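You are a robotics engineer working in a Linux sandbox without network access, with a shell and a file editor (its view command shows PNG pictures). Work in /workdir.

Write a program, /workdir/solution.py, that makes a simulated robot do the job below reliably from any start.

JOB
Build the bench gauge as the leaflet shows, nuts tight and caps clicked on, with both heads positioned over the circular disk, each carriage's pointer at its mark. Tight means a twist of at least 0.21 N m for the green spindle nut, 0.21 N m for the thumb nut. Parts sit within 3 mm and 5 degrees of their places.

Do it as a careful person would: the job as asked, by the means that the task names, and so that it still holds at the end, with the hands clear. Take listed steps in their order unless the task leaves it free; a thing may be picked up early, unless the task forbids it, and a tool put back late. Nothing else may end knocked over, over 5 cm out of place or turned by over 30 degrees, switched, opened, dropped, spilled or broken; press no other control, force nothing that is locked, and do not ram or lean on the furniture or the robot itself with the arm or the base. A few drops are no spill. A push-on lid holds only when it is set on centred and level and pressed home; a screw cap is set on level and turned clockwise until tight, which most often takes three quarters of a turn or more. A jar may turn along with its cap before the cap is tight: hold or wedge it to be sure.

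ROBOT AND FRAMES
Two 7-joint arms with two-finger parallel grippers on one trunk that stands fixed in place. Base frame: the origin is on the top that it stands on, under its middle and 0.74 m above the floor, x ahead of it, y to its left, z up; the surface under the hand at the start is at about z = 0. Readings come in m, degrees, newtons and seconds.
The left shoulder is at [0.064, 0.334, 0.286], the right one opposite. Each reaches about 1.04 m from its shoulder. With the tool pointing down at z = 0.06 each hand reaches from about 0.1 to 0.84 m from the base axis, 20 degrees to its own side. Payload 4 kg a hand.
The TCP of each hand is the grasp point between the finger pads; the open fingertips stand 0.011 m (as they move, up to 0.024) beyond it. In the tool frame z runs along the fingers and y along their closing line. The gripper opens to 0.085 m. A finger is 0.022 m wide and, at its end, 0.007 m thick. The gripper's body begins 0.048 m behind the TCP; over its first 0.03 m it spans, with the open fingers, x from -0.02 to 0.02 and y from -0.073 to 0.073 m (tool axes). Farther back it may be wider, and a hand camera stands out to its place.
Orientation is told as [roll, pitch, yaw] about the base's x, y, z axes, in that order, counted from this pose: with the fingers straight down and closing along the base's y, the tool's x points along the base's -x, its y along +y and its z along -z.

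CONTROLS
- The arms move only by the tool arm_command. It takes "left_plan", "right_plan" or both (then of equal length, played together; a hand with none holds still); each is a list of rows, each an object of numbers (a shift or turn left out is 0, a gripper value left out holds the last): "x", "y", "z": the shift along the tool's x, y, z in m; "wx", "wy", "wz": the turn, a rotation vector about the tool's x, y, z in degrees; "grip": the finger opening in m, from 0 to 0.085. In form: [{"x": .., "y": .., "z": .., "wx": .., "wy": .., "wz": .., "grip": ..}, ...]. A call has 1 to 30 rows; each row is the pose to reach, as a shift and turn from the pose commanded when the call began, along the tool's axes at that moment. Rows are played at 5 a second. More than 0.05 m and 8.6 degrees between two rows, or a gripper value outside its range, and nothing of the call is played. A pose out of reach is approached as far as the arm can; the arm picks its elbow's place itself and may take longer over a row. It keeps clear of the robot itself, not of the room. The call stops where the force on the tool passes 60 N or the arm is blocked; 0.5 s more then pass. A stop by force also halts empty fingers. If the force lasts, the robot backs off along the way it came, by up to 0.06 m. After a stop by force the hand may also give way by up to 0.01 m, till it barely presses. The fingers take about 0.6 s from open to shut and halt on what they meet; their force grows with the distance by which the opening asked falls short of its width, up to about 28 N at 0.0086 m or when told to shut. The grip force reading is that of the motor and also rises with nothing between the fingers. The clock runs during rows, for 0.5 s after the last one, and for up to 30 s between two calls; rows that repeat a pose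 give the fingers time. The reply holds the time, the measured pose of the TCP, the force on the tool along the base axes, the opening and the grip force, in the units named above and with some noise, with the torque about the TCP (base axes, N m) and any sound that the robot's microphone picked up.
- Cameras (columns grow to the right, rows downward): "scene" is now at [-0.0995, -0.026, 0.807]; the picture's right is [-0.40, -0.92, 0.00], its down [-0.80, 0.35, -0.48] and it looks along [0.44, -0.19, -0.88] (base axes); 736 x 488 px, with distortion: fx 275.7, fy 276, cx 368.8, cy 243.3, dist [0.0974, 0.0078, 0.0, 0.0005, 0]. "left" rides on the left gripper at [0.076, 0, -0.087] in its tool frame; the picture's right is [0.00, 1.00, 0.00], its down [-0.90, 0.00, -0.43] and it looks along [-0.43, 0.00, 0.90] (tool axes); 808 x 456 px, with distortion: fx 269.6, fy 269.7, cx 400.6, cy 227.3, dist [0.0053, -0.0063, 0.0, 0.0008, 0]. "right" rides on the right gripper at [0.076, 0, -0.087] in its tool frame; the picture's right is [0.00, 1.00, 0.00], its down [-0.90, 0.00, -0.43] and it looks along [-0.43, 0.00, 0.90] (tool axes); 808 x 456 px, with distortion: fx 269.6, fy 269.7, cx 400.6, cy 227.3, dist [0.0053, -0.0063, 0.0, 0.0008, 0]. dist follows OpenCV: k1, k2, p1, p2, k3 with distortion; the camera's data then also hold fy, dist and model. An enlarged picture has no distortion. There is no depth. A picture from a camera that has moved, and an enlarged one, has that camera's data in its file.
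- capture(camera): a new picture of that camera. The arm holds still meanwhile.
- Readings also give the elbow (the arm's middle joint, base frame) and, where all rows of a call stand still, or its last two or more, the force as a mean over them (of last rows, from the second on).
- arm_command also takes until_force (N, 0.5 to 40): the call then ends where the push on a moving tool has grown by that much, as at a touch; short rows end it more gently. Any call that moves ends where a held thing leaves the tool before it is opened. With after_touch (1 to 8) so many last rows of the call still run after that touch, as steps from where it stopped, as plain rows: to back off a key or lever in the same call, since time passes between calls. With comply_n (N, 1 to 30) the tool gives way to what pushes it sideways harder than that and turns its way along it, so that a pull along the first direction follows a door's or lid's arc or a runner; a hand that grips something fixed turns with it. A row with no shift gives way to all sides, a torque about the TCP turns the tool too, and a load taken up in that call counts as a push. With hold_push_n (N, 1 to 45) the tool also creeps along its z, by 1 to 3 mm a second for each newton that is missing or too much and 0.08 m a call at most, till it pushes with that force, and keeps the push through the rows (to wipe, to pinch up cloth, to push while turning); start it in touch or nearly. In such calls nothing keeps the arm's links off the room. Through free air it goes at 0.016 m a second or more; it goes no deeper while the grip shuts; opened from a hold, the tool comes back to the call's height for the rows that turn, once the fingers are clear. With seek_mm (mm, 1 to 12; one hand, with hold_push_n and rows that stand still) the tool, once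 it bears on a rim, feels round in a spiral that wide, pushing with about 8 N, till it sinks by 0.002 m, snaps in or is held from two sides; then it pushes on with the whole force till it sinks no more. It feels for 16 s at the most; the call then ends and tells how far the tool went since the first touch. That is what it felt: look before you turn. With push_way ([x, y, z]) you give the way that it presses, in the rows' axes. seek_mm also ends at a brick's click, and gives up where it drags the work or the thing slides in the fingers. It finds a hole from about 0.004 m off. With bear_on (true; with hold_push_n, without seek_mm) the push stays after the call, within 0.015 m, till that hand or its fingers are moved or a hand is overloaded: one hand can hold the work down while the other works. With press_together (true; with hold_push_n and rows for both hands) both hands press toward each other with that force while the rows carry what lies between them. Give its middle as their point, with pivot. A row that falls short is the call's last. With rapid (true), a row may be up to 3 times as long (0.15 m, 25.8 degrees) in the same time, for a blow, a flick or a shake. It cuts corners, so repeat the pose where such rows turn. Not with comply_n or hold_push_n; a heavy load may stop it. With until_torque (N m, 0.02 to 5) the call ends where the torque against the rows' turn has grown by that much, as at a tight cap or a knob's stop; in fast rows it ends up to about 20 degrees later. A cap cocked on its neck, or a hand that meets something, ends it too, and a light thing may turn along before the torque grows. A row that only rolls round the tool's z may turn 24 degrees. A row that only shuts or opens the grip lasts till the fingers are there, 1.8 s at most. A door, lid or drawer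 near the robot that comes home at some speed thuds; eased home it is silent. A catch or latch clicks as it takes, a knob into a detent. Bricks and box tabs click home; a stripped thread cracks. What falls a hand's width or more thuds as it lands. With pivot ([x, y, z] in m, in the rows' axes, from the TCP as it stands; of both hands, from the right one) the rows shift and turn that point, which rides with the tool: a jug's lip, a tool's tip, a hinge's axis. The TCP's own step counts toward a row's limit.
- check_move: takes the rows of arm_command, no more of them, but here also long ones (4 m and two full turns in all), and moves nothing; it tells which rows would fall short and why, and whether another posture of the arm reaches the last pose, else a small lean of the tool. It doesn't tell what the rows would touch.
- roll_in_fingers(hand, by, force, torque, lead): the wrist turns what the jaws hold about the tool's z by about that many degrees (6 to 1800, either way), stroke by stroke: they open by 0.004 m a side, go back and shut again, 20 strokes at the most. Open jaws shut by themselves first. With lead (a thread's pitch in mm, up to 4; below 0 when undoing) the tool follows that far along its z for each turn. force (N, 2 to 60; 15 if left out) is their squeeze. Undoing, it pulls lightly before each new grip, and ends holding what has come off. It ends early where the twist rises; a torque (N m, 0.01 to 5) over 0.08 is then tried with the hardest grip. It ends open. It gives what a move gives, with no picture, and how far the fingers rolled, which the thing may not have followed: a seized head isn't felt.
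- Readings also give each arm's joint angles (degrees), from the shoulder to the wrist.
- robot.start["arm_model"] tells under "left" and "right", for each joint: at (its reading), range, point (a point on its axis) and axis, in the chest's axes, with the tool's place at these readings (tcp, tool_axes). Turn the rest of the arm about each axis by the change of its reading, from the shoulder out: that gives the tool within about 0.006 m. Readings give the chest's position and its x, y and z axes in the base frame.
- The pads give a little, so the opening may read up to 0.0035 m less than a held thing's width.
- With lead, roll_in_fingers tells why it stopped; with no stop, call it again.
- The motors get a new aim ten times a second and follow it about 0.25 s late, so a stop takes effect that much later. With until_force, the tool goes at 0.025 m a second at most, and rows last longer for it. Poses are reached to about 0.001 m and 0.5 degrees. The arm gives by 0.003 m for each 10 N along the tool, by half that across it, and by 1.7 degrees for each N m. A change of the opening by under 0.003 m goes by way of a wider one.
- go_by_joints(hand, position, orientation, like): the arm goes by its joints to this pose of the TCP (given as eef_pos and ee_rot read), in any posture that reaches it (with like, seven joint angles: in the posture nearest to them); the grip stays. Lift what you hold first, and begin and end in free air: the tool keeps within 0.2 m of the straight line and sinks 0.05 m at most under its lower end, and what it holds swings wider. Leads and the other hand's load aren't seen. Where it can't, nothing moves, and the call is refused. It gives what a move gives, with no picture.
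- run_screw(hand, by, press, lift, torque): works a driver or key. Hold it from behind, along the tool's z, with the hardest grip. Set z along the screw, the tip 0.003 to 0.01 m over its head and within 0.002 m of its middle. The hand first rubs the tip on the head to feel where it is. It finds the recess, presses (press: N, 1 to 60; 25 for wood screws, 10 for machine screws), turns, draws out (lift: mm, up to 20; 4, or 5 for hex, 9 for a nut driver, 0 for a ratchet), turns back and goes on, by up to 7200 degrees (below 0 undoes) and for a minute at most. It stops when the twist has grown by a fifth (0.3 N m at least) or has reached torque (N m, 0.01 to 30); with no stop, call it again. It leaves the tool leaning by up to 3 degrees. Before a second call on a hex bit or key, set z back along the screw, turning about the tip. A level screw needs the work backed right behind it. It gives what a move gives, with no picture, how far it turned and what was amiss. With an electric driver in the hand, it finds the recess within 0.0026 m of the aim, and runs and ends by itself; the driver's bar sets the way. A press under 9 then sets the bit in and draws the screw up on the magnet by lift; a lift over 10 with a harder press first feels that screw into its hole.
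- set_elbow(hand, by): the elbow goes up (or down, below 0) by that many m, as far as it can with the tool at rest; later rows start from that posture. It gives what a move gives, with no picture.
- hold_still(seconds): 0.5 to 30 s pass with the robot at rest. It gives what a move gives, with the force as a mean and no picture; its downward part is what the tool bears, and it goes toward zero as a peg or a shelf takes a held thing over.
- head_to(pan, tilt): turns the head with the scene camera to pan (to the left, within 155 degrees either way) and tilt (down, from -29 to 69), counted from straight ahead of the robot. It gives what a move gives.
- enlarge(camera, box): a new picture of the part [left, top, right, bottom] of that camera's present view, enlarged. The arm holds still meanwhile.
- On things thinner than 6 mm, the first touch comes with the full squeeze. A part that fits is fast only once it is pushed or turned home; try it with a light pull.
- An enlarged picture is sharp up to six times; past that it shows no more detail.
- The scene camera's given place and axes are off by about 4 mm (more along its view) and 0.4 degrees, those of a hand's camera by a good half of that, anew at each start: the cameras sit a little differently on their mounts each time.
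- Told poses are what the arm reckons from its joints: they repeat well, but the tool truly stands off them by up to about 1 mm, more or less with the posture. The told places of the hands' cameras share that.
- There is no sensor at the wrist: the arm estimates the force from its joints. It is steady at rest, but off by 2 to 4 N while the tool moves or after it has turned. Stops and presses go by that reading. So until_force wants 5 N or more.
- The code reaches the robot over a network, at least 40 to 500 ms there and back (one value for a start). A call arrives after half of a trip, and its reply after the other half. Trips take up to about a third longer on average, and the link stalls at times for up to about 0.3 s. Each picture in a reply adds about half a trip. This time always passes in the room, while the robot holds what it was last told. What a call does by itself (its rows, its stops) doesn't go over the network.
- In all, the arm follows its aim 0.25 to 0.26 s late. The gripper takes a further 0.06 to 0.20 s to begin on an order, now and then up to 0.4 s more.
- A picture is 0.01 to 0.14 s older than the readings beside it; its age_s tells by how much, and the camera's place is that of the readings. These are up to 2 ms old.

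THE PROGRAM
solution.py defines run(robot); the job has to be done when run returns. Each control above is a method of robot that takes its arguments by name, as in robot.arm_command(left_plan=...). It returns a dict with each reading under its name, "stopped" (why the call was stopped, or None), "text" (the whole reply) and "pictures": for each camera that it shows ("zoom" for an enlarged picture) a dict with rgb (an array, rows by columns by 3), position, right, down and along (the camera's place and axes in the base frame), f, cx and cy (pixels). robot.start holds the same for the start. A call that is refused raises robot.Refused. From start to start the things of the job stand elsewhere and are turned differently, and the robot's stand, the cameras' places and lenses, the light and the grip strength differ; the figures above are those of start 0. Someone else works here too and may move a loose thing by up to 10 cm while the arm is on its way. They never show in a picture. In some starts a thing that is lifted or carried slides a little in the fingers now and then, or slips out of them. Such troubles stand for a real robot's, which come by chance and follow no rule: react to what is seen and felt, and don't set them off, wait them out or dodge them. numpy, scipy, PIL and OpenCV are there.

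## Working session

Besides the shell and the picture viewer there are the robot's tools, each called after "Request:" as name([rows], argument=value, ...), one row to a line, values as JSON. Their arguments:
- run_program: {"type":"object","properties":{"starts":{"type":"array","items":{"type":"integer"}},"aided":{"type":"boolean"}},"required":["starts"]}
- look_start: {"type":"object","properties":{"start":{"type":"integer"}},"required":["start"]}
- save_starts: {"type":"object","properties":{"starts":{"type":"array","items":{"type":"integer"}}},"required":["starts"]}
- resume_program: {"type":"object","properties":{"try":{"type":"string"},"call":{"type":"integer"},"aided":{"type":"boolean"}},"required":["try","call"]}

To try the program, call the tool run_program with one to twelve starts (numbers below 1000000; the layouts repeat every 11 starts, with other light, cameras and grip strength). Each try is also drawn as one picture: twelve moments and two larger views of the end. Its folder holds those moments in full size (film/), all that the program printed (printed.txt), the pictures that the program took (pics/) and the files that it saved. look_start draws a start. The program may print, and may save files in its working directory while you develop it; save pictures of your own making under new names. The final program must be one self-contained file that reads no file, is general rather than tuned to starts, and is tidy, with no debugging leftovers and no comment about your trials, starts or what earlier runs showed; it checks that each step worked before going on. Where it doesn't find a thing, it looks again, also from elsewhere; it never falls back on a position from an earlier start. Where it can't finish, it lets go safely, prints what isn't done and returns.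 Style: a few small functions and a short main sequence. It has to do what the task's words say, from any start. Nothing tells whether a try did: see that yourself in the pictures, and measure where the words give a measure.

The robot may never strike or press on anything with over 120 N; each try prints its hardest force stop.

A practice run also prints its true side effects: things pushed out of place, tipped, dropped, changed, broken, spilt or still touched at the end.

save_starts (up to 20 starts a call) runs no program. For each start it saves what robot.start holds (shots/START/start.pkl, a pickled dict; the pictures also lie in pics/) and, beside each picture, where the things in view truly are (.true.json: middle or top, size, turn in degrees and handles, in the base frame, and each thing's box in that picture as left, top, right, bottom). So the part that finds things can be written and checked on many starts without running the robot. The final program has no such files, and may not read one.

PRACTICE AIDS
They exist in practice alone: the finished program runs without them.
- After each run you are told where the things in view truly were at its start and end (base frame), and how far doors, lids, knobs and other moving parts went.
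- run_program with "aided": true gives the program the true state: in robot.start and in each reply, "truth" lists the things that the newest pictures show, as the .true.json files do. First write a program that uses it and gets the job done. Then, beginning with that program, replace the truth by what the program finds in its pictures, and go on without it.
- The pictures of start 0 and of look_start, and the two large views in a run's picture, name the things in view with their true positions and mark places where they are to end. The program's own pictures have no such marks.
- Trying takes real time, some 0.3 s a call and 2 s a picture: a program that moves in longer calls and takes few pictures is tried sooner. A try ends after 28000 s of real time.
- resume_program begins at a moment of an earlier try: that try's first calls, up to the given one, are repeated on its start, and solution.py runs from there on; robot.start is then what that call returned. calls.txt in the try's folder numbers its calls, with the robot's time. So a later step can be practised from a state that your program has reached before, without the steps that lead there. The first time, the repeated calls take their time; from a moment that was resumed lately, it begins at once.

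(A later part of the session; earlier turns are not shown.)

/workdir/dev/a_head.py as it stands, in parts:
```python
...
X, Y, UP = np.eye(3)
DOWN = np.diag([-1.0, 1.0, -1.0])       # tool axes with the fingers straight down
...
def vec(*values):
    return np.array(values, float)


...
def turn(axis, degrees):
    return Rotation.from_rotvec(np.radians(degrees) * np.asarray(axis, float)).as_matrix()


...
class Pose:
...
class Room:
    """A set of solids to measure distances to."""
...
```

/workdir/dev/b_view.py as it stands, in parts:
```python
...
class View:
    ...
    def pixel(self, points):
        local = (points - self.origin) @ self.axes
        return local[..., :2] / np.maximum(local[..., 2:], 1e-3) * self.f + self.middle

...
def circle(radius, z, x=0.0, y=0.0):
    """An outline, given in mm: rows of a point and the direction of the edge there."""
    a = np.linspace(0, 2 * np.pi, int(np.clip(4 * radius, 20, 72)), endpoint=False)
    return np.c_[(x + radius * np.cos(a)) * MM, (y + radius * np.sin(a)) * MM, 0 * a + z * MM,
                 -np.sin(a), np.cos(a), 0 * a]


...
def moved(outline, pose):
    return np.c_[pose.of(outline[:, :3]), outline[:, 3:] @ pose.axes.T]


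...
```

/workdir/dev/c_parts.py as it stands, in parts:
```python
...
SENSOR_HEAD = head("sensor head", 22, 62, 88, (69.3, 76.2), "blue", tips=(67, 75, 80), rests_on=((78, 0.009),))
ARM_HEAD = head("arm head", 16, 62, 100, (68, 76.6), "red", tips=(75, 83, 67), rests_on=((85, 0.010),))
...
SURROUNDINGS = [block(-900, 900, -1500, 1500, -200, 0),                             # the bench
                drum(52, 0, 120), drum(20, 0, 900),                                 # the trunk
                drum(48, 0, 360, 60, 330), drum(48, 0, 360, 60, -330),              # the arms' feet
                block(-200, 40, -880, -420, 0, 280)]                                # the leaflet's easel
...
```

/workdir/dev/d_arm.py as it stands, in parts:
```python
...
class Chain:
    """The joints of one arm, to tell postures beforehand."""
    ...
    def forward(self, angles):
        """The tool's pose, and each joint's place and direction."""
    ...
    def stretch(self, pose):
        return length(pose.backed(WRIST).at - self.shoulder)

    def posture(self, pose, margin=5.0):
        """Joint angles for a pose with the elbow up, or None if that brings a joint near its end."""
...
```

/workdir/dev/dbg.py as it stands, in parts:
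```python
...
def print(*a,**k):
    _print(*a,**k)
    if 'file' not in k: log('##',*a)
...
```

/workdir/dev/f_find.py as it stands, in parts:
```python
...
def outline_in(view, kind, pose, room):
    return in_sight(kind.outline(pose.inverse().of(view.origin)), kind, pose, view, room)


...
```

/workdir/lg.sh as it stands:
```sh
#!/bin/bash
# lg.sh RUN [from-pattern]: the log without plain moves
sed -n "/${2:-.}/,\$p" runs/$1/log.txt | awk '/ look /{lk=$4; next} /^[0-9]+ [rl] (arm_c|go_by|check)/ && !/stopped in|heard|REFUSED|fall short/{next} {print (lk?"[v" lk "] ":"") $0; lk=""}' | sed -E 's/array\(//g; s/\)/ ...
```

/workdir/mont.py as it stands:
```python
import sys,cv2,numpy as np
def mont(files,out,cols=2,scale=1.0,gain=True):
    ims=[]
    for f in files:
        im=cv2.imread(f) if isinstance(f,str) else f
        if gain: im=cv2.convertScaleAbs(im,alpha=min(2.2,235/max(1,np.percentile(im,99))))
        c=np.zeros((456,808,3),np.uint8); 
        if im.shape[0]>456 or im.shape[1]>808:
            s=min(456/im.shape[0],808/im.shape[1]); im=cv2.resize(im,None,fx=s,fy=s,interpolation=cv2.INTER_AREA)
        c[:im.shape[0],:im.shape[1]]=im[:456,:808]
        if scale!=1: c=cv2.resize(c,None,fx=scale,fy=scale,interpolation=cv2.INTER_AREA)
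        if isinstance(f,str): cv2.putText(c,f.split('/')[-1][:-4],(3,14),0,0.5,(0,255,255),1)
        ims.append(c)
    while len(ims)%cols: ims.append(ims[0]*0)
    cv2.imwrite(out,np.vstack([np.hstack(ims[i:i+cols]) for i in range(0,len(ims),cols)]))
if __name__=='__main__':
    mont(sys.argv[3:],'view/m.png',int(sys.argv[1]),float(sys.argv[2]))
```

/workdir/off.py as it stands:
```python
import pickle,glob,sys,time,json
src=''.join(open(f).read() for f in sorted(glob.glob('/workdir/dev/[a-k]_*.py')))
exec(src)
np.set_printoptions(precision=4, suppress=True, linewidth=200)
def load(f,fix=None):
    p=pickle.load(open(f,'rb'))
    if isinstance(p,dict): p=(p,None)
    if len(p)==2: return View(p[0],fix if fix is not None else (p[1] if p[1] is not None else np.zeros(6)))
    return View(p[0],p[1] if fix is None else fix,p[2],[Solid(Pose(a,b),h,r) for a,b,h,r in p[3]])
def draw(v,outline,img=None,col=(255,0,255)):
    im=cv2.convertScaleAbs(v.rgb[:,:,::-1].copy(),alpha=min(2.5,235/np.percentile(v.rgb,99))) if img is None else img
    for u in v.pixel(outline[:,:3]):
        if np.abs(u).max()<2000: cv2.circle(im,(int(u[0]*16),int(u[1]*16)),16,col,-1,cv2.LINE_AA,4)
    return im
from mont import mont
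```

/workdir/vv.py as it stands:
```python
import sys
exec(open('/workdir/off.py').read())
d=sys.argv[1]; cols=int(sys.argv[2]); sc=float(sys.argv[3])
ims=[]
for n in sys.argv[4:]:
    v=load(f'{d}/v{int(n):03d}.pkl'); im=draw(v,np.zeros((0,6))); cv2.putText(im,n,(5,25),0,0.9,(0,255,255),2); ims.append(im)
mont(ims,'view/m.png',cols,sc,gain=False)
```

View /workdir/runs/019_start0/film.png

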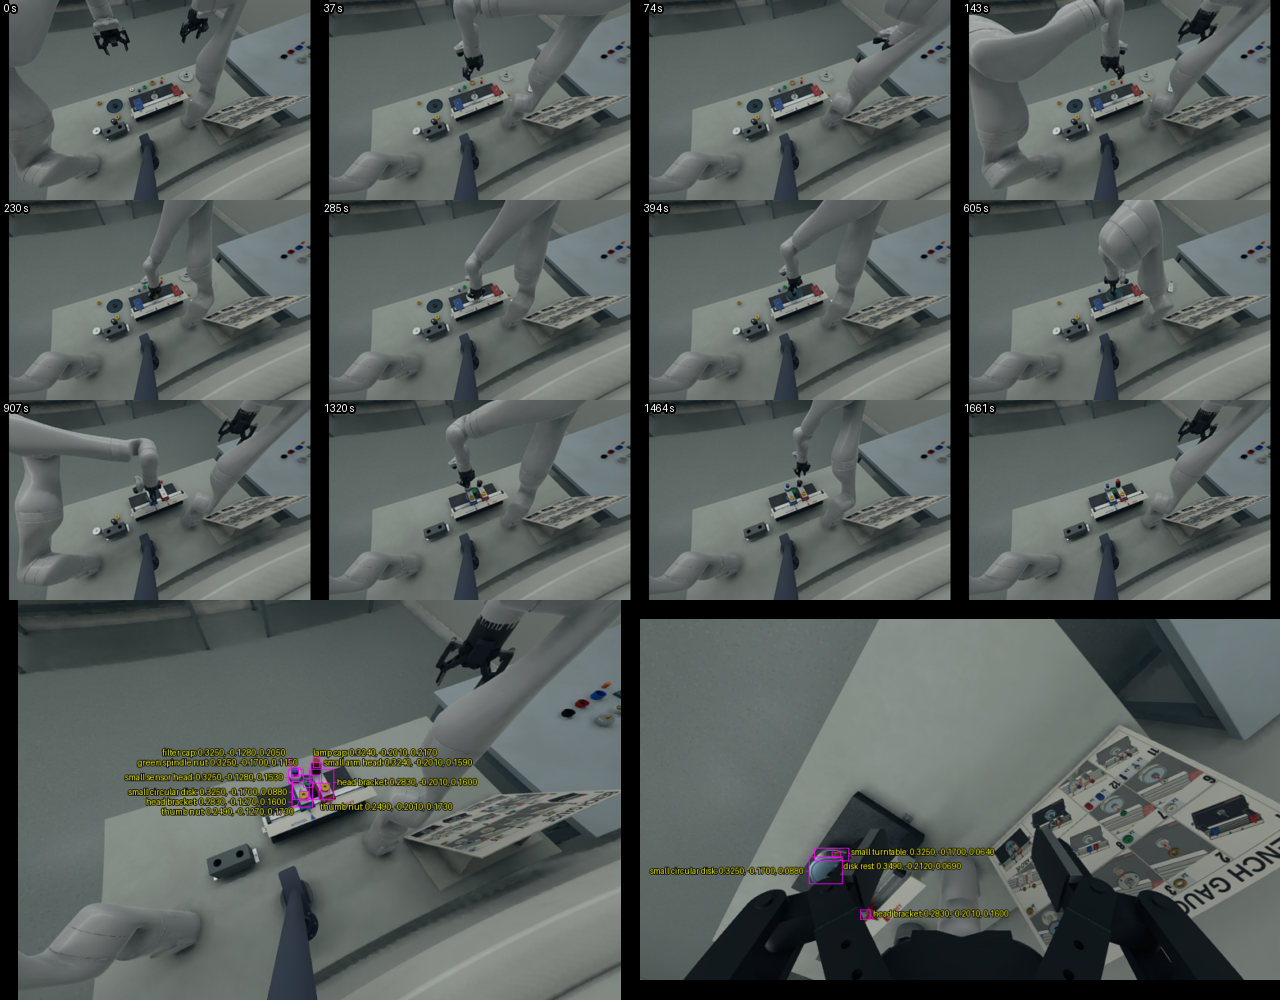

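```bash
cd /workdir && ./lg.sh 019_start4 '===== carriages' 190 | sed -E 's/ stopped in row [0-9]+ \((right|left) hand: the force on.*/ [touch]/'
```

```text
===== carriages 705.2 1080
[v60] pointer blue mark [ 249.1 -177.9 0. ] yaw -0.0 tilt 0.0 s 0.87 blue carriage [248.8 -84.7 0. ] yaw -0.0 tilt 0.0 s 0.55
[v61] pointer blue mark [ 248.9 -178. 0. ] yaw -0.0 tilt 0.0 s 0.90 blue carriage [ 249. -178.3 0. ] yaw -0.0 tilt 0.0 s 0.65
[v62] pointer red mark [ 249.7 -262.1 0. ] yaw -0.0 tilt 0.0 s 0.82 red carriage [ 249.2 -354.8 0. ] yaw -0.0 tilt 0.0 s 0.59
[v63] pointer red mark [ 249.2 -261.7 0. ] yaw -0.0 tilt 0.0 s 0.89 red carriage [ 249.2 -261.5 0. ] yaw -0.0 tilt 0.0 s 0.60
===== brackets 757.8 1148
[v64] take head bracket [ 423.6 -678.7 0. ] yaw 28.8 tilt 0.0 s 0.76 was head bracket [ 423.7 -679. 0. ] yaw 28.9 tilt 0.0 s 0.74 right lean 0 0.049999999999999996
[v65] inhand head bracket [(0.71, [0.1, 0. , 0. ], 0.0, (0.75, [ 0.1, 0. , -0.4], -0.4]
short head bracket -1.0477488687779257 [ 0.2723 -0.0175 -1.0477]
[v66] confirm head bracket [ 284.3 -178.4 155. ] yaw -0.2 tilt 0.0 s 0.81 [ 0.6486 -0.0568 0. ]
[v67] take head bracket [ 72.2 -165.5 0. ] yaw -29.4 tilt 0.0 s 0.76 was head bracket [ 72. -166.2 0. ] yaw -29.6 tilt 0.0 s 0.79 left lean 0 0.049999999999999996
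[v68] inhand head bracket [(0.47, [ 0.2, -0. , 0. ], 0.0, (0.49, [ 0.4, -0. , -0.8], 0.3]
short head bracket -0.6996832293039712 [ 0.1982 0.5354 -0.6997]
[v69] confirm head bracket [ 284.5 -261.4 155. ] yaw -0.1 tilt 0.0 s 0.79 [0.5339 0.0646 0. ]
===== thumb nuts 800.2 1266
[v70] take thumb nut [302.7 8.7 0. ] yaw 90.0 tilt 0.0 s 0.63 was thumb nut [303.1 7.8 0. ] yaw 90.0 tilt 0.0 s 0.75 left lean 0 0.0436
[v71] inhand thumb nut [(0.48, [-0.7, 0. , -0. ], 0.0, (0.49, [-0.8, -0. , -0.1], -0.4]
420 l arm_c {'until_force': 6} t 861.4 [ 249.2 -178.1 201.9] [-0.1, -0.3, 164.6] F [-0.5, 0.4, 0.6] w 0.0293 j3 12.1 [touch]
short thumb nut 6.901588673464326
421 l roll_ {'by': 1800} t 925.4 [ 248.6 -178.2 197.6] [0.5, -0.6, -85.3] F [0.5, -2.3, 9.5] w 0.0445 j3 -56.8 ['fingers rolled: 970.0', 'strokes: 6']
422 l roll_ {'by': 1800} t 985.5 [ 248.9 -178.5 195. ] [0.3, -0.2, -85.6] F [0.1, -3.3, 7.8] w 0.0439 j3 -58.5 ['fingers rolled: 720.0', 'strokes: 5']
423 l roll_ {'by': 1800} t 1037.6 [ 248.4 -177.7 192.3] [-1.1, 0.2, 17.8] F [0.8, -1.0, 5.6] w 0.0439 j3 -35.4 the twist at the wrist rose to the torque asked for ['fingers rolled: 475.0', '
short thumb nut -2.6936321946193775
[v72] confirm thumb nut [ 248.8 -178.3 167. ] yaw 164.8 tilt 0.0 s 0.62 [-0.7941 -0.0341 0. ]
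430 left go_by_joints REFUSED it found no way there; nothing moved
## the left arm has no way there: it found no way there; nothing moved
[v73] take thumb nut [292.6 121.1 0. ] yaw -105.0 tilt 0.0 s 0.58 was thumb nut [293.7 121. 0. ] yaw -105.0 tilt 0.0 s 0.78 right lean 0 0.0436
441 r arm_c t 1068.0 [316.4 73.9 215. ] [0.1, 0.1, -112.1] F [0.9, 0.6, 0.4] w 0.0 j3 0.1 stopped in row 12 (right hand: the held thing left the tool ['heard: thud', 'stopped in row 12 (righ
## the right arm stopped: stopped in row 12 (right hand: the held thing left the tool
[v75] take thumb nut [290.5 119.9 0. ] yaw -120.0 tilt 0.0 s 0.59 was thumb nut [290.6 120.2 0. ] yaw -120.0 tilt 0.0 s 0.85 right lean 0 0.0436
[v76] inhand thumb nut [(0.41, [0.1, 0. , 0. ], 0.0, (0.47, [-1. , -0. , 1.1], -1.6]
462 r arm_c {'until_force': 6} t 1094.4 [ 248.9 -261.4 202. ] [-0.3, 0.3, -165.1] F [-0.8, -0.8, 1.3] w 0.03 j3 15.5 [touch]
short thumb nut 6.499619709613547
463 r roll_ {'by': 1800} t 1157.4 [ 249.1 -260.5 198.4] [-0.6, 0.5, 44.6] F [2.3, 1.7, 0.7] w 0.0449 j3 -18.9 ['fingers rolled: 870.0', 'strokes: 6']
464 r roll_ {'by': 1800} t 1217.2 [ 248.7 -263.1 195.9] [0.3, 0.6, 44.2] F [1.7, 1.9, 1.1] w 0.0449 j3 -20.6 ['fingers rolled: 720.0', 'strokes: 5']
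465 r roll_ {'by': 1800} t 1280.6 [ 249.1 -263.9 193.2] [0.1, -0.7, -118.2] F [1.0, -1.3, 0.0] w 0.0445 j3 -7.3 the twist at the wrist rose to the torque asked for ['fingers rolled: 578.0', 
short thumb nut -2.2960118951474704
[v77] confirm thumb nut [ 249.2 -263.4 167. ] yaw -165.1 tilt 0.0 s 0.57 [-0.5963 -2.0058 0. ]
[v78] confirm2 thumb nut [ 248.8 -263.9 165.9] yaw -165.1 tilt 0.9 s 0.59 [-0.9505 -2.529 -1.1206]
## the thumb nut does not sit right
[v79] 479 r arm_c t 1296.9 [ 214.6 -265.5 303.3] [0.2, 14.0, 179.5] F [-1.1, -1.0, -0.1] w 0.0852 j3 -12.1 stopped in row 6 (right hand: the arm was blocked (forearm on something outside ['t
## the right arm stopped: stopped in row 6 (right hand: the arm was blocked (forearm on something outside
480 r arm_c t 1297.9 [ 215. -262.5 302.6] [0.3, 13.8, 176.3] F [-0.9, -1.8, 0.4] w 0.0852 j3 -15.3 stopped in row 2 (right hand: the arm was blocked ['the right forearm leant on something, u
## the right arm stopped: stopped in row 2 (right hand: the arm was blocked
[v80] measured thumb nut [ 249.4 -263.6 166.2] yaw -165.1 tilt 0.5 s 0.63 was thumb nut [ 248.8 -263.9 165.9] yaw -165.1 tilt 0.9 s 0.85
[v81] take thumb nut [ 249.2 -263.7 166.2] yaw -165.1 tilt 0.5 s 0.55 was thumb nut [ 249.4 -263.6 166.2] yaw -165.1 tilt 0.5 s 0.85 right lean 0 0.0436
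491 r arm_c t 1311.7 [ 249. -263.9 215.2] [-0.3, 0.4, -165.1] F [-1.6, 0.9, 0.0] w 0.0 j3 12.3 stopped in row 6 (right hand: the held thing left the tool ['hardest press of base, trunk or ar
## the right arm stopped: stopped in row 6 (right hand: the held thing left the tool
[v84] measured thumb nut [ 249. -264.4 165.8] yaw 0.0 tilt 0.2 s 0.62 was thumb nut [ 249.1 -264.6 174.8] yaw 0.0 tilt 0.0 s 0.83
[v85] take thumb nut [ 249. -264.5 165.8] yaw -165.0 tilt 0.2 s 0.56 was thumb nut [ 249. -264.4 165.8] yaw -165.0 tilt 0.2 s 0.83 right lean 0 0.0436
509 r arm_c t 1334.8 [ 249.1 -263.2 215.9] [0.0, 0.1, -165.0] F [0.2, 0.1, -1.4] w 0.0 j3 19.3 stopped in row 6 (right hand: the held thing left the tool ['hardest press of base, trunk or ar
## the right arm stopped: stopped in row 6 (right hand: the held thing left the tool
[v88] measured thumb nut [ 249.1 -264.5 166.2] yaw 0.0 tilt 0.4 s 0.62 was thumb nut [ 249. -264.3 174.8] yaw 0.0 tilt 0.0 s 0.82
[v89] take thumb nut [ 249.1 -264.6 166.2] yaw -165.0 tilt 0.4 s 0.57 was thumb nut [ 249.1 -264.5 166.2] yaw -165.0 tilt 0.4 s 0.82 right lean 0 0.0436
533 r arm_c t 1362.4 [ 250. -264. 215.4] [0.4, 0.4, -165.3] F [-0.1, 0.5, -0.8] w 0.0 j3 29.2 stopped in row 6 (right hand: the held thing left the tool ['hardest press of base, trunk or arm
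## the right arm stopped: stopped in row 6 (right hand: the held thing left the tool
[v92] measured thumb nut [ 249.2 -178.5 165.8] yaw -0.0 tilt 0.9 s 0.47 was thumb nut [ 248.8 -182.6 181.8] yaw 0.0 tilt 0.0 s 0.65
## no grasp was found for the thumb nut
[v94] measured thumb nut [ 249.4 -179. 167. ] yaw 0.0 tilt 2.6 s 0.56 was thumb nut [ 249.2 -178.5 165.8] yaw -0.0 tilt 0.9 s 0.65
## no grasp was found for the thumb nut
## Not done: thumb nuts and all that follows, because the thumb nut could not be fitted.
```

```bash
cd /workdir && tail -32 runs/019_start5/log.txt | cut -c1-230; echo; ./lg.sh 019_start1 '===== brackets' 190 | sed -E 's/ stopped in row [0-9]+ \((right|left) hand: the force on.*/ [touch]/'
```

```text
168 r arm_c {'until_force': 10} t 336.2 [ 167.  -485.7   34.2] [-0.1, -15.0, 120.1] F [-1.0, 1.4, 1.3] w 0.0296 j3 8.9  
169 r arm_c  t 337.4 [ 166.9 -485.5   34.1] [-0.1, -14.9, 120.1] F [-1.3, 1.3, 1.7] w 0.0156 j3 8.9  
170 r arm_c  t 343.1 [ 351.5 -263.3  112.7] [0.0, -15.1, 120.0] F [-0.3, 1.1, -1.8] w 0.0156 j3 -1.5  
172 r look 36
inhand disk rest [(0.55, array([-0.,  0.,  0.]), 0.0), (0.55, array([ 0. ,  0. , -0.1]), 0.0)]
173 r arm_c  t 346.0 [ 350.6 -263.3  105.5] [0.0, -14.9, 120.0] F [0.3, 1.5, -0.3] w 0.0156 j3 -1.6  
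174 r arm_c  t 346.9 [ 351.8 -263.8  105.5] [-0.1, -14.8, 120.1] F [0.3, 1.4, -1.6] w 0.0156 j3 -1.5  
175 r arm_c  t 347.9 [ 351.8 -263.8  105.6] [-0.1, -14.8, 120.1] F [0.2, 1.5, -1.9] w 0.0156 j3 -1.5  
176 r arm_c  t 348.8 [ 351.8 -263.8  105.6] [-0.1, -14.8, 120.1] F [0.7, 1.4, -1.7] w 0.0156 j3 -1.5  
177 r arm_c  t 349.7 [ 350.8 -263.   106.5] [-0.1, -14.8, 120.1] F [0.0, 1.3, -2.0] w 0.0156 j3 -1.5  
178 r arm_c {'until_force': 7} t 351.3 [ 351.4 -263.6   94.2] [-0.1, -14.8, 120.1] F [-0.5, -0.9, 3.3] w 0.0156 j3 -1.9 stopped in row 3 (right hand): the force on the tool changed by as much as was asked; the commanded pose now l
short disk rest 0.09571387250006946 [ 0.0668 -0.314   0.0957]
179 r arm_c  t 352.6 [ 351.7 -262.8   94.2] [-0.1, -14.8, 120.1] F [-1.1, -1.2, 1.2] w 0.0241 j3 -1.9  
180 r arm_c  t 353.8 [ 355.  -268.7  118.6] [-0.1, -14.8, 120.0] F [-1.7, 1.9, -0.4] w 0.0241 j3 -0.8  
181 r arm_c  t 355.1 [ 361.7 -281.2  171.2] [-0.1, -15.0, 120.0] F [-0.9, 2.3, 0.3] w 0.0241 j3 0.8  
183 r look 37
confirm disk rest [ 350.4 -261.1   60. ] yaw 120.0 tilt 0.0 s 0.76 [0.1917 0.1074 0.    ]
184 r arm_c  t 361.3 [ 362.4 -281.6  300.1] [-0.1, -15.0, 120.0] F [-0.2, 0.9, 0.8] w 0.0241 j3 1.6  
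185 r go_by  t 364.9 [ 290.8 -610.9  379.9] [-0.1, 0.0, 129.9] F [1.6, 1.6, -0.6] w 0.0241 j3 -0.4  
186 l go_by  t 373.9 [  88.6 -224.4  300.4] [0.0, -14.9, -105.2] F [-0.9, -0.2, -2.9] w 0.0853 j3 -1.7  
187 l check every row is in reach
188 l arm_c  t 376.0 [  88.5 -223.7  111. ] [-0.2, -15.2, -104.7] F [-2.6, -0.8, -1.9] w 0.0299 j3 -2.4  
189 l check every row is in reach
191 l look 38
take disk rest [  83.2 -247.7    0. ] yaw -105.0 tilt 0.0 s 0.80 was disk rest [  82.7 -246.6    0. ] yaw -105.0 tilt 0.0 s 0.75 left lean 15 0.03
192 l arm_c  t 379.5 [  85.2 -239.9   54.8] [-0.2, -15.2, -104.8] F [-1.1, -0.8, -1.2] w 0.0299 j3 -2.3  
193 l arm_c {'until_force': 10} t 381.2 [  83.9 -245.    33.6] [0.0, -14.8, -104.8] F [-0.9, 0.3, 0.5] w 0.0299 j3 -1.9  
194 l arm_c  t 382.5 [  84.1 -245.    33.9] [0.0, -14.8, -105.3] F [-0.6, 0.5, 0.8] w 0.016 j3 -2.1  
195 l arm_c  t 386.2 [  83.2 -245.5  136.7] [0.0, -14.8, -105.3] F [-0.3, 1.9, -1.7] w 0.016 j3 0.3  ['left hand out of reach, approached as far as the arm can: row 6 (row 6: the arm would meet the other arm; short by 0.026 m and 
## the left arm stopped: it fell short
## Not done: disk rests and all that follows, because the disk rest could not be put down.
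196 l arm_c  t 387.4 [  83.2 -245.   136.3] [0.0, -14.8, -105.3] F [-0.7, 1.7, -1.2] w 0.016 j3 0.3  ['left hand out of reach, approached as far as the arm can: row 2 (row 2: the arm would meet the other arm; short by 0.082 m and 

===== brackets 784.2 1207
[v62] take head bracket [ 416.3 -462.5 0. ] yaw -167.8 tilt 0.0 s 0.68 was head bracket [ 415.9 -462.2 0. ] yaw -167.9 tilt 0.0 s 0.79 right lean 0 0.049999999999999996
[v63] inhand head bracket [(0.24, [0.2, 0. , 0. ], 0.0, (0.69, [0.1, 0. , 3.5], 2.7]
369 r arm_c {'until_force': 7} t 812.4 [ 272.5 -177.9 184.1] [-0.1, -2.8, 0.6] F [-0.6, -1.1, 2.0] w 0.0359 j3 74.0 [touch]
short head bracket 0.037044890499798866 [-0.1729 0.1957 0.037 ]
[v64] confirm head bracket [ 283.8 -177.9 155. ] yaw 0.6 tilt 0.0 s 0.80 [-0.0782 -0.2082 0. ]
[v65] take head bracket [ 171.8 -533. 0. ] yaw -88.8 tilt 0.0 s 0.74 was head bracket [ 171.7 -532.8 0. ] yaw -88.9 tilt 0.0 s 0.73 right lean 0 0.049999999999999996
[v66] inhand head bracket [(0.51, [-0.8, 0. , -0. ], 0.0, (0.6, [ 1.1, 0. , -1.1], 1.6]
short head bracket -1.4307474277626409 [ 0.5591 -0.3515 -1.4307]
[v67] confirm head bracket [ 285.8 -260.7 155. ] yaw 0.2 tilt 0.0 s 0.70 [ 1.698 -0.7047 0. ]
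[v68] confirm2 head bracket [ 285.3 -260.9 154.7] yaw 0.2 tilt 0.7 s 0.68 [ 1.1981 -0.8293 -0.3043]
===== thumb nuts 858.4 1317
[v69] take thumb nut [327.6 239.3 0. ] yaw -135.0 tilt 0.0 s 0.57 was thumb nut [328.1 238.9 0. ] yaw -135.0 tilt 0.0 s 0.74 right lean 0 0.0436
[v70] inhand thumb nut [(0.46, [0.2, 0. , 0. ], 0.0, (0.5, [-0.3, 0. , 0.4], -1.0]
418 r arm_c {'until_force': 6} t 886.6 [ 249.4 -178.1 201.2] [-0.1, -0.2, -164.7] F [-1.0, 1.6, 1.0] w 0.0296 j3 8.1 [touch]
short thumb nut 6.100386391282575
419 r roll_ {'by': 1800} t 947.9 [ 249.6 -178.2 197.2] [-0.2, 0.1, 64.9] F [-0.7, 1.3, -0.2] w 0.0445 j3 -12.3 ['fingers rolled: 850.0', 'strokes: 6']
420 r roll_ {'by': 1800} t 1018.9 [ 249.7 -179.1 192.3] [0.5, 0.2, 64.6] F [-1.0, 1.4, -0.5] w 0.0445 j3 -14.8 ['fingers rolled: 900.0', 'strokes: 6']
short thumb nut -2.7989312477964265
[v71] confirm thumb nut [ 250. -178.5 167. ] yaw -164.4 tilt 0.0 s 0.58 [ 0.9595 -0.1719 0. ]
[v72] take thumb nut [258.9 39.4 0. ] yaw -45.0 tilt 0.0 s 0.63 was thumb nut [259.1 39.4 0. ] yaw -45.0 tilt 0.0 s 0.83 right lean 0 0.0436
[v73] inhand thumb nut [(0.48, [ 0.3, -0. , -0. ], 0.0, (0.55, [ 0.9, 0. , -0.9], 0.0]
442 r arm_c {'until_force': 6} t 1057.1 [ 250.6 -262.1 202.8] [0.1, -0.1, -164.9] F [-0.3, -1.0, -0.3] w 0.0296 j3 21.0 [touch]
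short thumb nut 6.973087118847116
443 r roll_ {'by': 1800} t 1120.0 [ 249.9 -263.2 199.6] [-0.2, 0.0, 45.2] F [-0.3, -1.1, -0.3] w 0.0445 j3 -15.8 ['fingers rolled: 870.0', 'strokes: 6']
444 r roll_ {'by': 1800} t 1191.7 [ 249.8 -264.4 196.9] [0.3, -0.1, 44.8] F [-0.4, 0.2, 0.0] w 0.0445 j3 -20.8 ['fingers rolled: 900.0', 'strokes: 6']
445 r roll_ {'by': 1800} t 1273.3 [ 249.7 -262.7 193.6] [-0.2, -0.1, 120.3] F [0.9, 0.4, -0.8] w 0.0445 j3 -16.0 ['fingers rolled: 704.0', 'strokes: 7']
short thumb nut -2.2265244566850306
[v74] confirm thumb nut [ 249.5 -262.7 167.1] yaw -164.8 tilt 0.0 s 0.58 [-1.2523 -1.6671 0. ]
[v75] confirm2 thumb nut [ 249.4 -262.6 166.7] yaw -164.8 tilt 0.7 s 0.58 [-1.4327 -1.5989 -0.4033]
===== heads 1281.1 2029
[v77] measured sensor head [286.3 228.5 8. ] yaw 144.8 tilt 77.0 s 0.40 was sensor head [286.8 229. 9. ] yaw 145.0 tilt 78.0 s 0.58
## the sensor head is not where it was
[v94] ## Not done: heads and all that follows, because the sensor head was not found.
```

```bash
cd /workdir && grep -E '^(47[5-9]|48[0-2]) ' runs/019_start4/log.txt | cut -c1-700; grep -E '^(42[4-9]|43[0-2]) ' runs/019_start4/log.txt | cut -c1-200; grep -h -o 'the commanded pose[^;\[]*' runs/019_start*/log.txt | cut -c1-120 | sed -E 's/[0-9.]+/N/g' | sort | uniq -c | sort -rn | head -12; grep -h 'seek_mm' runs/019_start0/log.txt | cut -c130-900 | head -3;  grep -h 'roll_' runs/019_start4/log.txt | tail -1 | cut -c100-900; python vv.py runs/019_start1 2 0.9 76 77 78 79
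```

```text
475 r check every row is in reach
476 r arm_c  t 1293.5 [ 267.1 -294.9  306.6] [0.1, -15.0, 119.9] F [0.3, -0.7, -1.2] w 0.0852 j3 -0.2  
478 r look 79
479 r arm_c  t 1296.9 [ 214.6 -265.5  303.3] [0.2, 14.0, 179.5] F [-1.1, -1.0, -0.1] w 0.0852 j3 -12.1 stopped in row 6 (right hand): the arm was blocked (forearm on something outside); the commanded pose is now the measured one ['the right forearm leant on something, up to 62 N', 'hardest press of base, trunk or arm so far: 62 N', 'stops so far: 1', 'stopped in row 6 (right hand): the arm was blocked (forearm on something outside); the commanded pose is now the measured one']
480 r arm_c  t 1297.9 [ 215.  -262.5  302.6] [0.3, 13.8, 176.3] F [-0.9, -1.8, 0.4] w 0.0852 j3 -15.3 stopped in row 2 (right hand): the arm was blocked; the commanded pose is now the measured one ['the right forearm leant on something, up to 35 N', 'hardest press of base, trunk or arm so far: 62 N', 'stops so far: 2', 'stopped in row 2 (right hand): the arm was blocked; the commanded pose is now the measured one']
481 r arm_c  t 1299.3 [ 218.3 -281.3  306.3] [0.1, 15.2, -149.6] F [-1.2, 0.5, 0.6] w 0.0852 j3 11.5  ['the right forearm leant on something, up to 8 N', 'hardest press of base, trunk or arm so far: 62 N', 'stops so far: 2']
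424 l arm_c  t 1039.0 [ 248.4 -177.7  192.3] [-1.1, 0.2, 17.8] F [0.7, -1.1, 5.6] w 0.038 j3 -35.4  
425 l arm_c  t 1040.0 [ 248.5 -177.   217.3] [-1.1, 0.2, 17.8] F [-0.5, -1.1, 3.7] w 0.038 j3 -36.0  
426 l arm_c  t 1041.2 [ 247.6 -176.5  272.9] [-1.1, 0.2, 17.7] F [1.0, -0.4, 4.8] w 0.038 j3 -36.8  
428 l look 72
429 l arm_c  t 1045.1 [ 248.3 -175.8  299.9] [-1.1, 0.2, 17.7] F [0.3, -0.8, 4.9] w 0.038 j3 -37.0  
430 left go_by_joints REFUSED it found no way there; nothing moved
431 l go_by  t 1051.8 [294.6 609.1 380.4] [0.1, 0.1, -129.9] F [2.2, -1.3, -0.4] w 0.038 j3 5.1  
432 r go_by  t 1057.5 [293.  121.8 299.9] [-0.2, -0.1, -105.1] F [0.5, -0.1, 0.2] w 0.0445 j3 -2.7  
     37 the commanded pose now lies on the row's line, as far along as the tool got"]
     37 the commanded pose now lies on the row's line, as far along as the tool got 
     20 the commanded pose is now the measured one']
     20 the commanded pose is now the measured one 
      9 the commanded pose is now the measured one
5.1 stopped in row 3 (right hand): it sank and bears again, or is held from two sides; the commanded pose is now the measured one ['the right tool went since the first touch: [0.0003, -0.0011, 0.0]', 'stopped in row 3 (right hand): it sank and bears again, or is held from two sides; the commanded pose is now the measured one']
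.2  ['the right tool went since the first touch: [-0.0013, 0.0021, 0.0]']
-25.0 stopped in row 3 (right hand): it sank and bears again, or is held from two sides; the commanded pose is now the measured one ['the right tool went since the first touch: [-0.0008, 0.0, -0.022]', 'stopped in row 3 (right hand): it sank and bears again, or is held from two sides; the commanded pose is now the measured one']
.0445 j3 -7.3 the twist at the wrist rose to the torque asked for ['fingers rolled: 578.0', 'strokes: 6', 'stopped: the twist at the wrist rose to the torque asked for']
```

View /workdir/view/m.png

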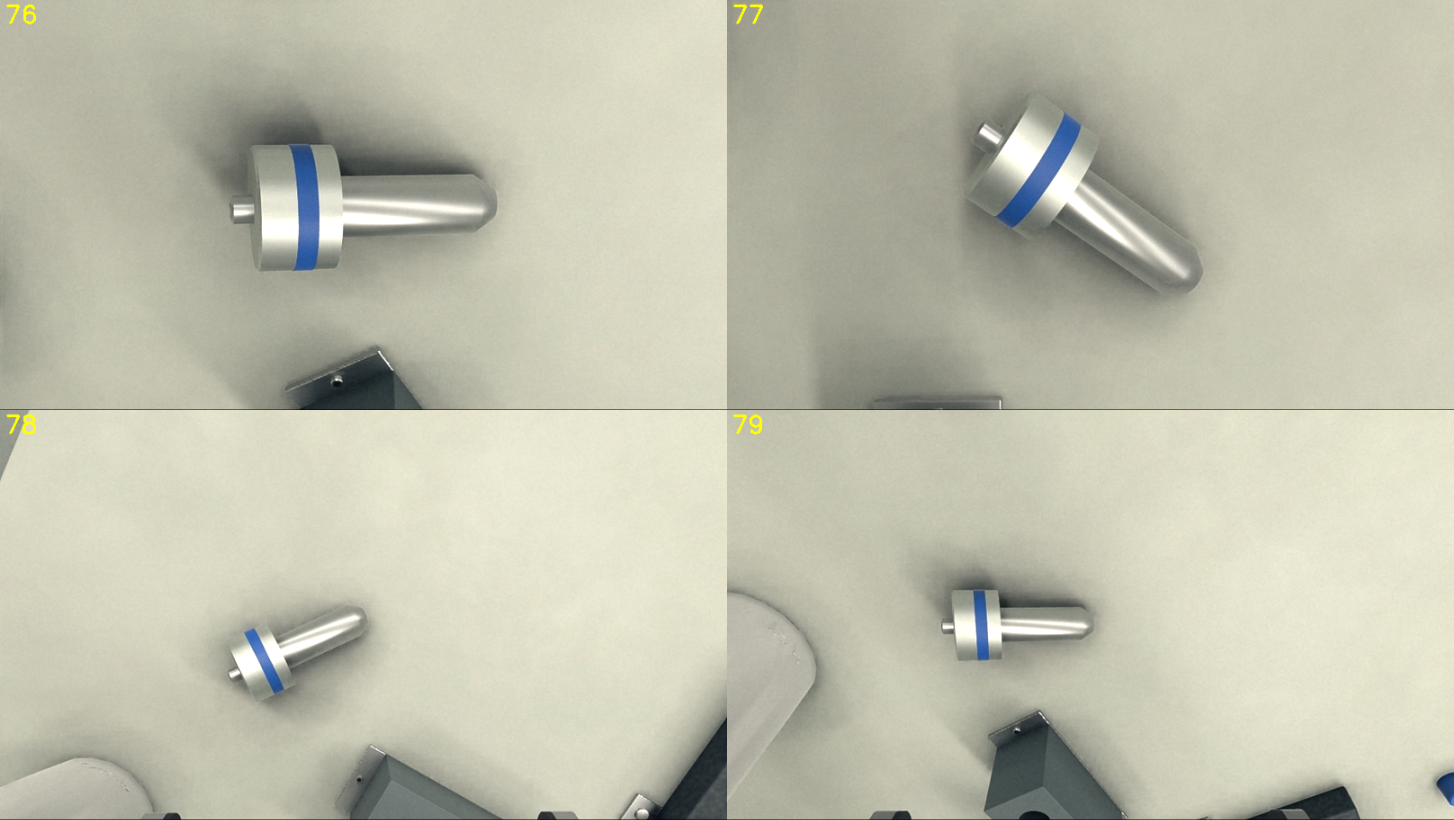

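View /workdir/runs/019_start4/film.png

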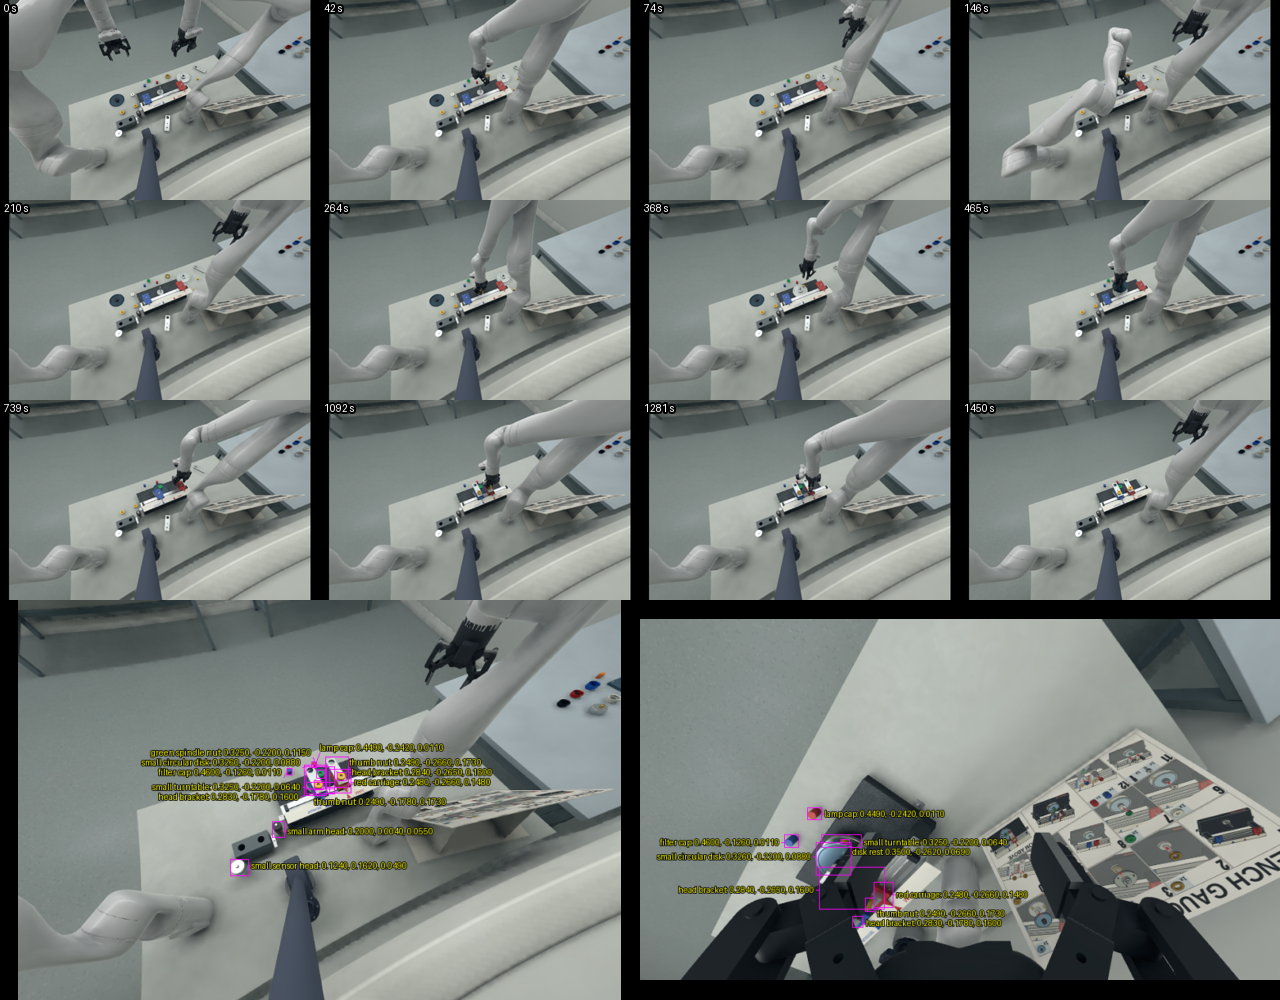

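```bash
cd /workdir && python - <<'E'
exec(open('/workdir/off.py').read())
st=pickle.load(open('shots/4/start.pkl','rb'))
ch=Chain(st['arm_model']['right'],np.array(st['chest position']))
p=Pose(vec(.2146,-.2655,.3033),Rotation.from_euler('xyz',[0.2,14,179.5],degrees=True).as_matrix()@DOWN)
a=ch.posture(p,0); print(a, ch.forward(a)[1], ch.stretch(p))
ims=[]
for s in (0,4,7,13):
    st=pickle.load(open(f'shots/{s}/start.pkl','rb')); pic=st['pictures']['scene']
    im=cv2.convertScaleAbs(pic['rgb'][:,:,::-1].copy(),alpha=1.6)
    R=np.array([pic['right'],pic['down'],pic['along']]); K=np.array([[pic['f'],0,pic['cx']],[0,pic.get('fy',pic['f']),pic['cy']],[0,0,1]])
    for x,z,col in [(-0.1,0,(0,0,255)),(-0.2,0,(0,255,0)),(-0.3,0,(255,0,0))]:
        P=np.array([[x,y,z] for y in np.arange(-1.0,0.5,0.03)]); L=(P-pic['position'])@R.T
        uv,_=cv2.projectPoints(L,np.zeros(3),np.zeros(3),K,np.array(pic['dist'],float))
        for u in uv[:,0]: cv2.circle(im,(int(u[0]),int(u[1])),1,col,-1)
    ims.append(im); print(s,pic['position'])
cv2.imwrite('view/m.png',np.vstack([np.hstack(ims[:2]),np.hstack(ims[2:])]))
E
```

```text
[ 38.9347 -29.4311   0.     128.3265   9.5386  70.5976 -41.8039] [[ 0.0599 -0.33    0.1575]
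 [ 0.0632 -0.3342  0.2858]
 [-0.0131 -0.4041  0.469 ]
 [-0.0976 -0.4641  0.6522]
 [ 0.0586 -0.3298  0.62  ]
 [ 0.1399 -0.2639  0.6036]
 [ 0.1803 -0.2647  0.4412]] 0.3332835921017179
0 [-0.0995 -0.026   0.807 ]
4 [-0.1016 -0.0258  0.805 ]
7 [-0.1012 -0.0203  0.8036]
13 [-0.1044 -0.0327  0.8056]
```

View /workdir/view/m.png

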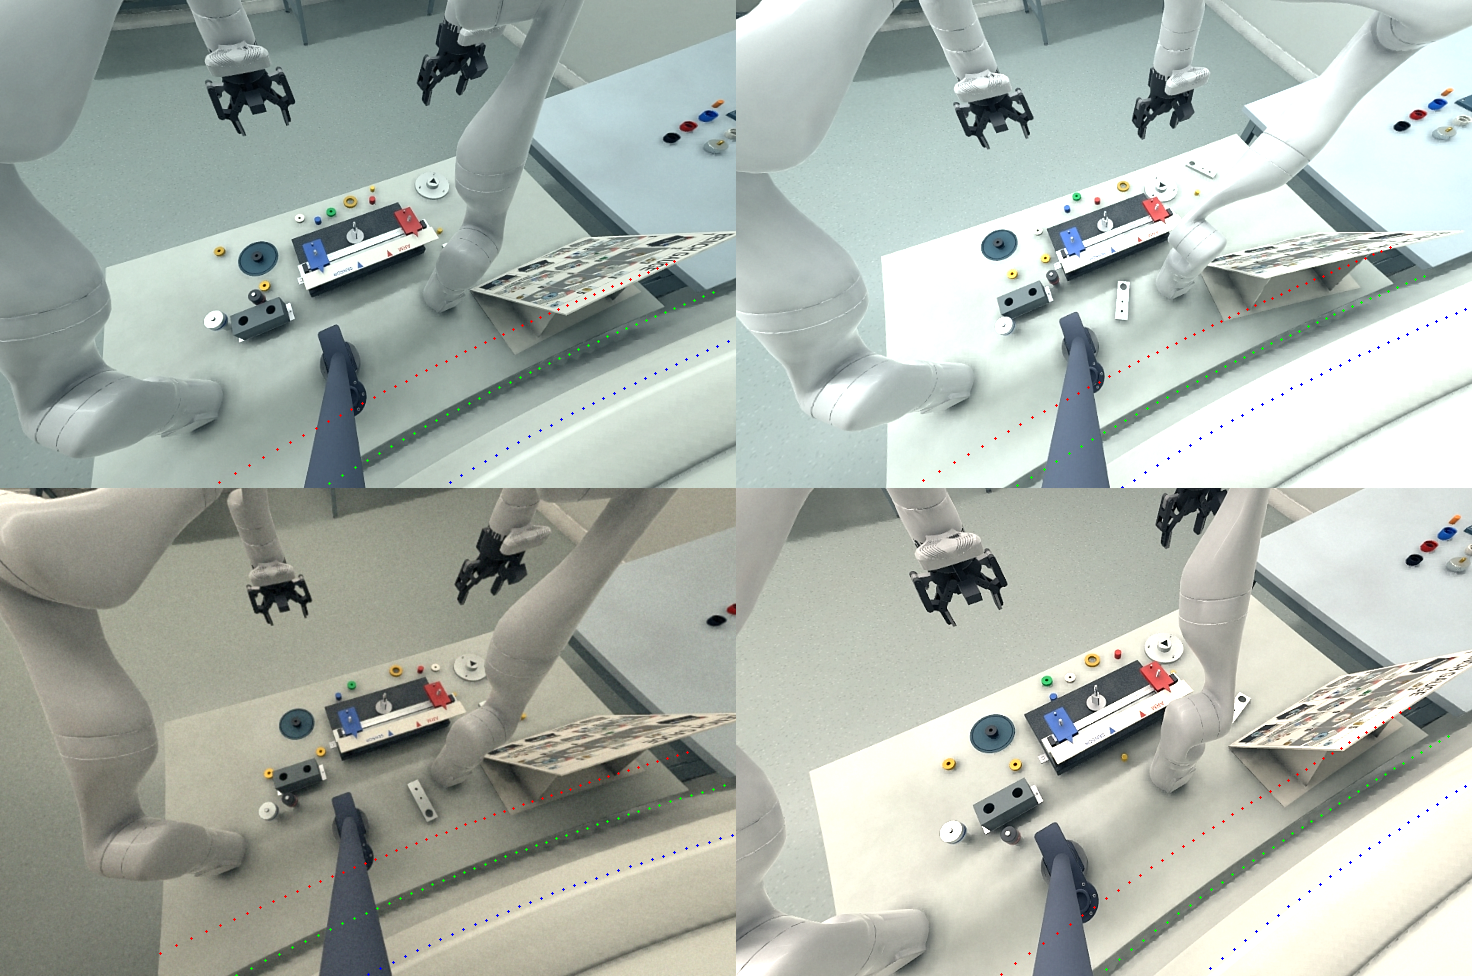

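```bash
cd /workdir && cat > t7.py <<'E'
exec(open('/workdir/off.py').read())
R=Room(SURROUNDINGS)
def ov(run,n,k,pose,crop=None):
    v=load(f'runs/{run}/v{n:03d}.pkl'); o=moved(outline_in(v,k,pose,R)[0],pose)
    im=cv2.resize(draw(v,np.zeros((0,6))),None,fx=2,fy=2,interpolation=cv2.INTER_CUBIC)
    uv=v.pixel(o[:,:3])*2+0.5
    for u in uv: cv2.circle(im,(int(u[0]*16),int(u[1]*16)),18,(255,0,255),-1,cv2.LINE_AA,4)
    c=((uv.min(0)+uv.max(0))/2).astype(int); x0=int(np.clip(c[0]-300,0,1616-600)); y0=int(np.clip(c[1]-300,0,912-600))
    return im[y0:y0+600,x0:x0+600]
def sheet(ims,cols=3):
    while len(ims)%cols: ims.append(ims[0]*0)
    cv2.imwrite('view/m.png',np.vstack([np.hstack(ims[i:i+cols]) for i in range(0,len(ims),cols)]))
if __name__=='__main__':
  lying=Pose(vec(.2863,.2285,.008),turn(UP,144.8)@turn(Y,77))
  sheet([ov('019_start1',76,SENSOR_HEAD,lying),ov('019_start1',77,SENSOR_HEAD,lying),ov('019_start0',67,SENSOR_HEAD,Pose(vec(.2133,.2475,0))),
       ov('019_start0',71,SENSOR_HEAD,Pose(vec(.3243,-.1285,.104))),ov('019_start0',72,ARM_HEAD,Pose(vec(.2283,.144,0))),ov('019_start0',76,ARM_HEAD,Pose(vec(.3243,-.2114,.104)))])
E
python t7.py
```

```text
(no output)
```

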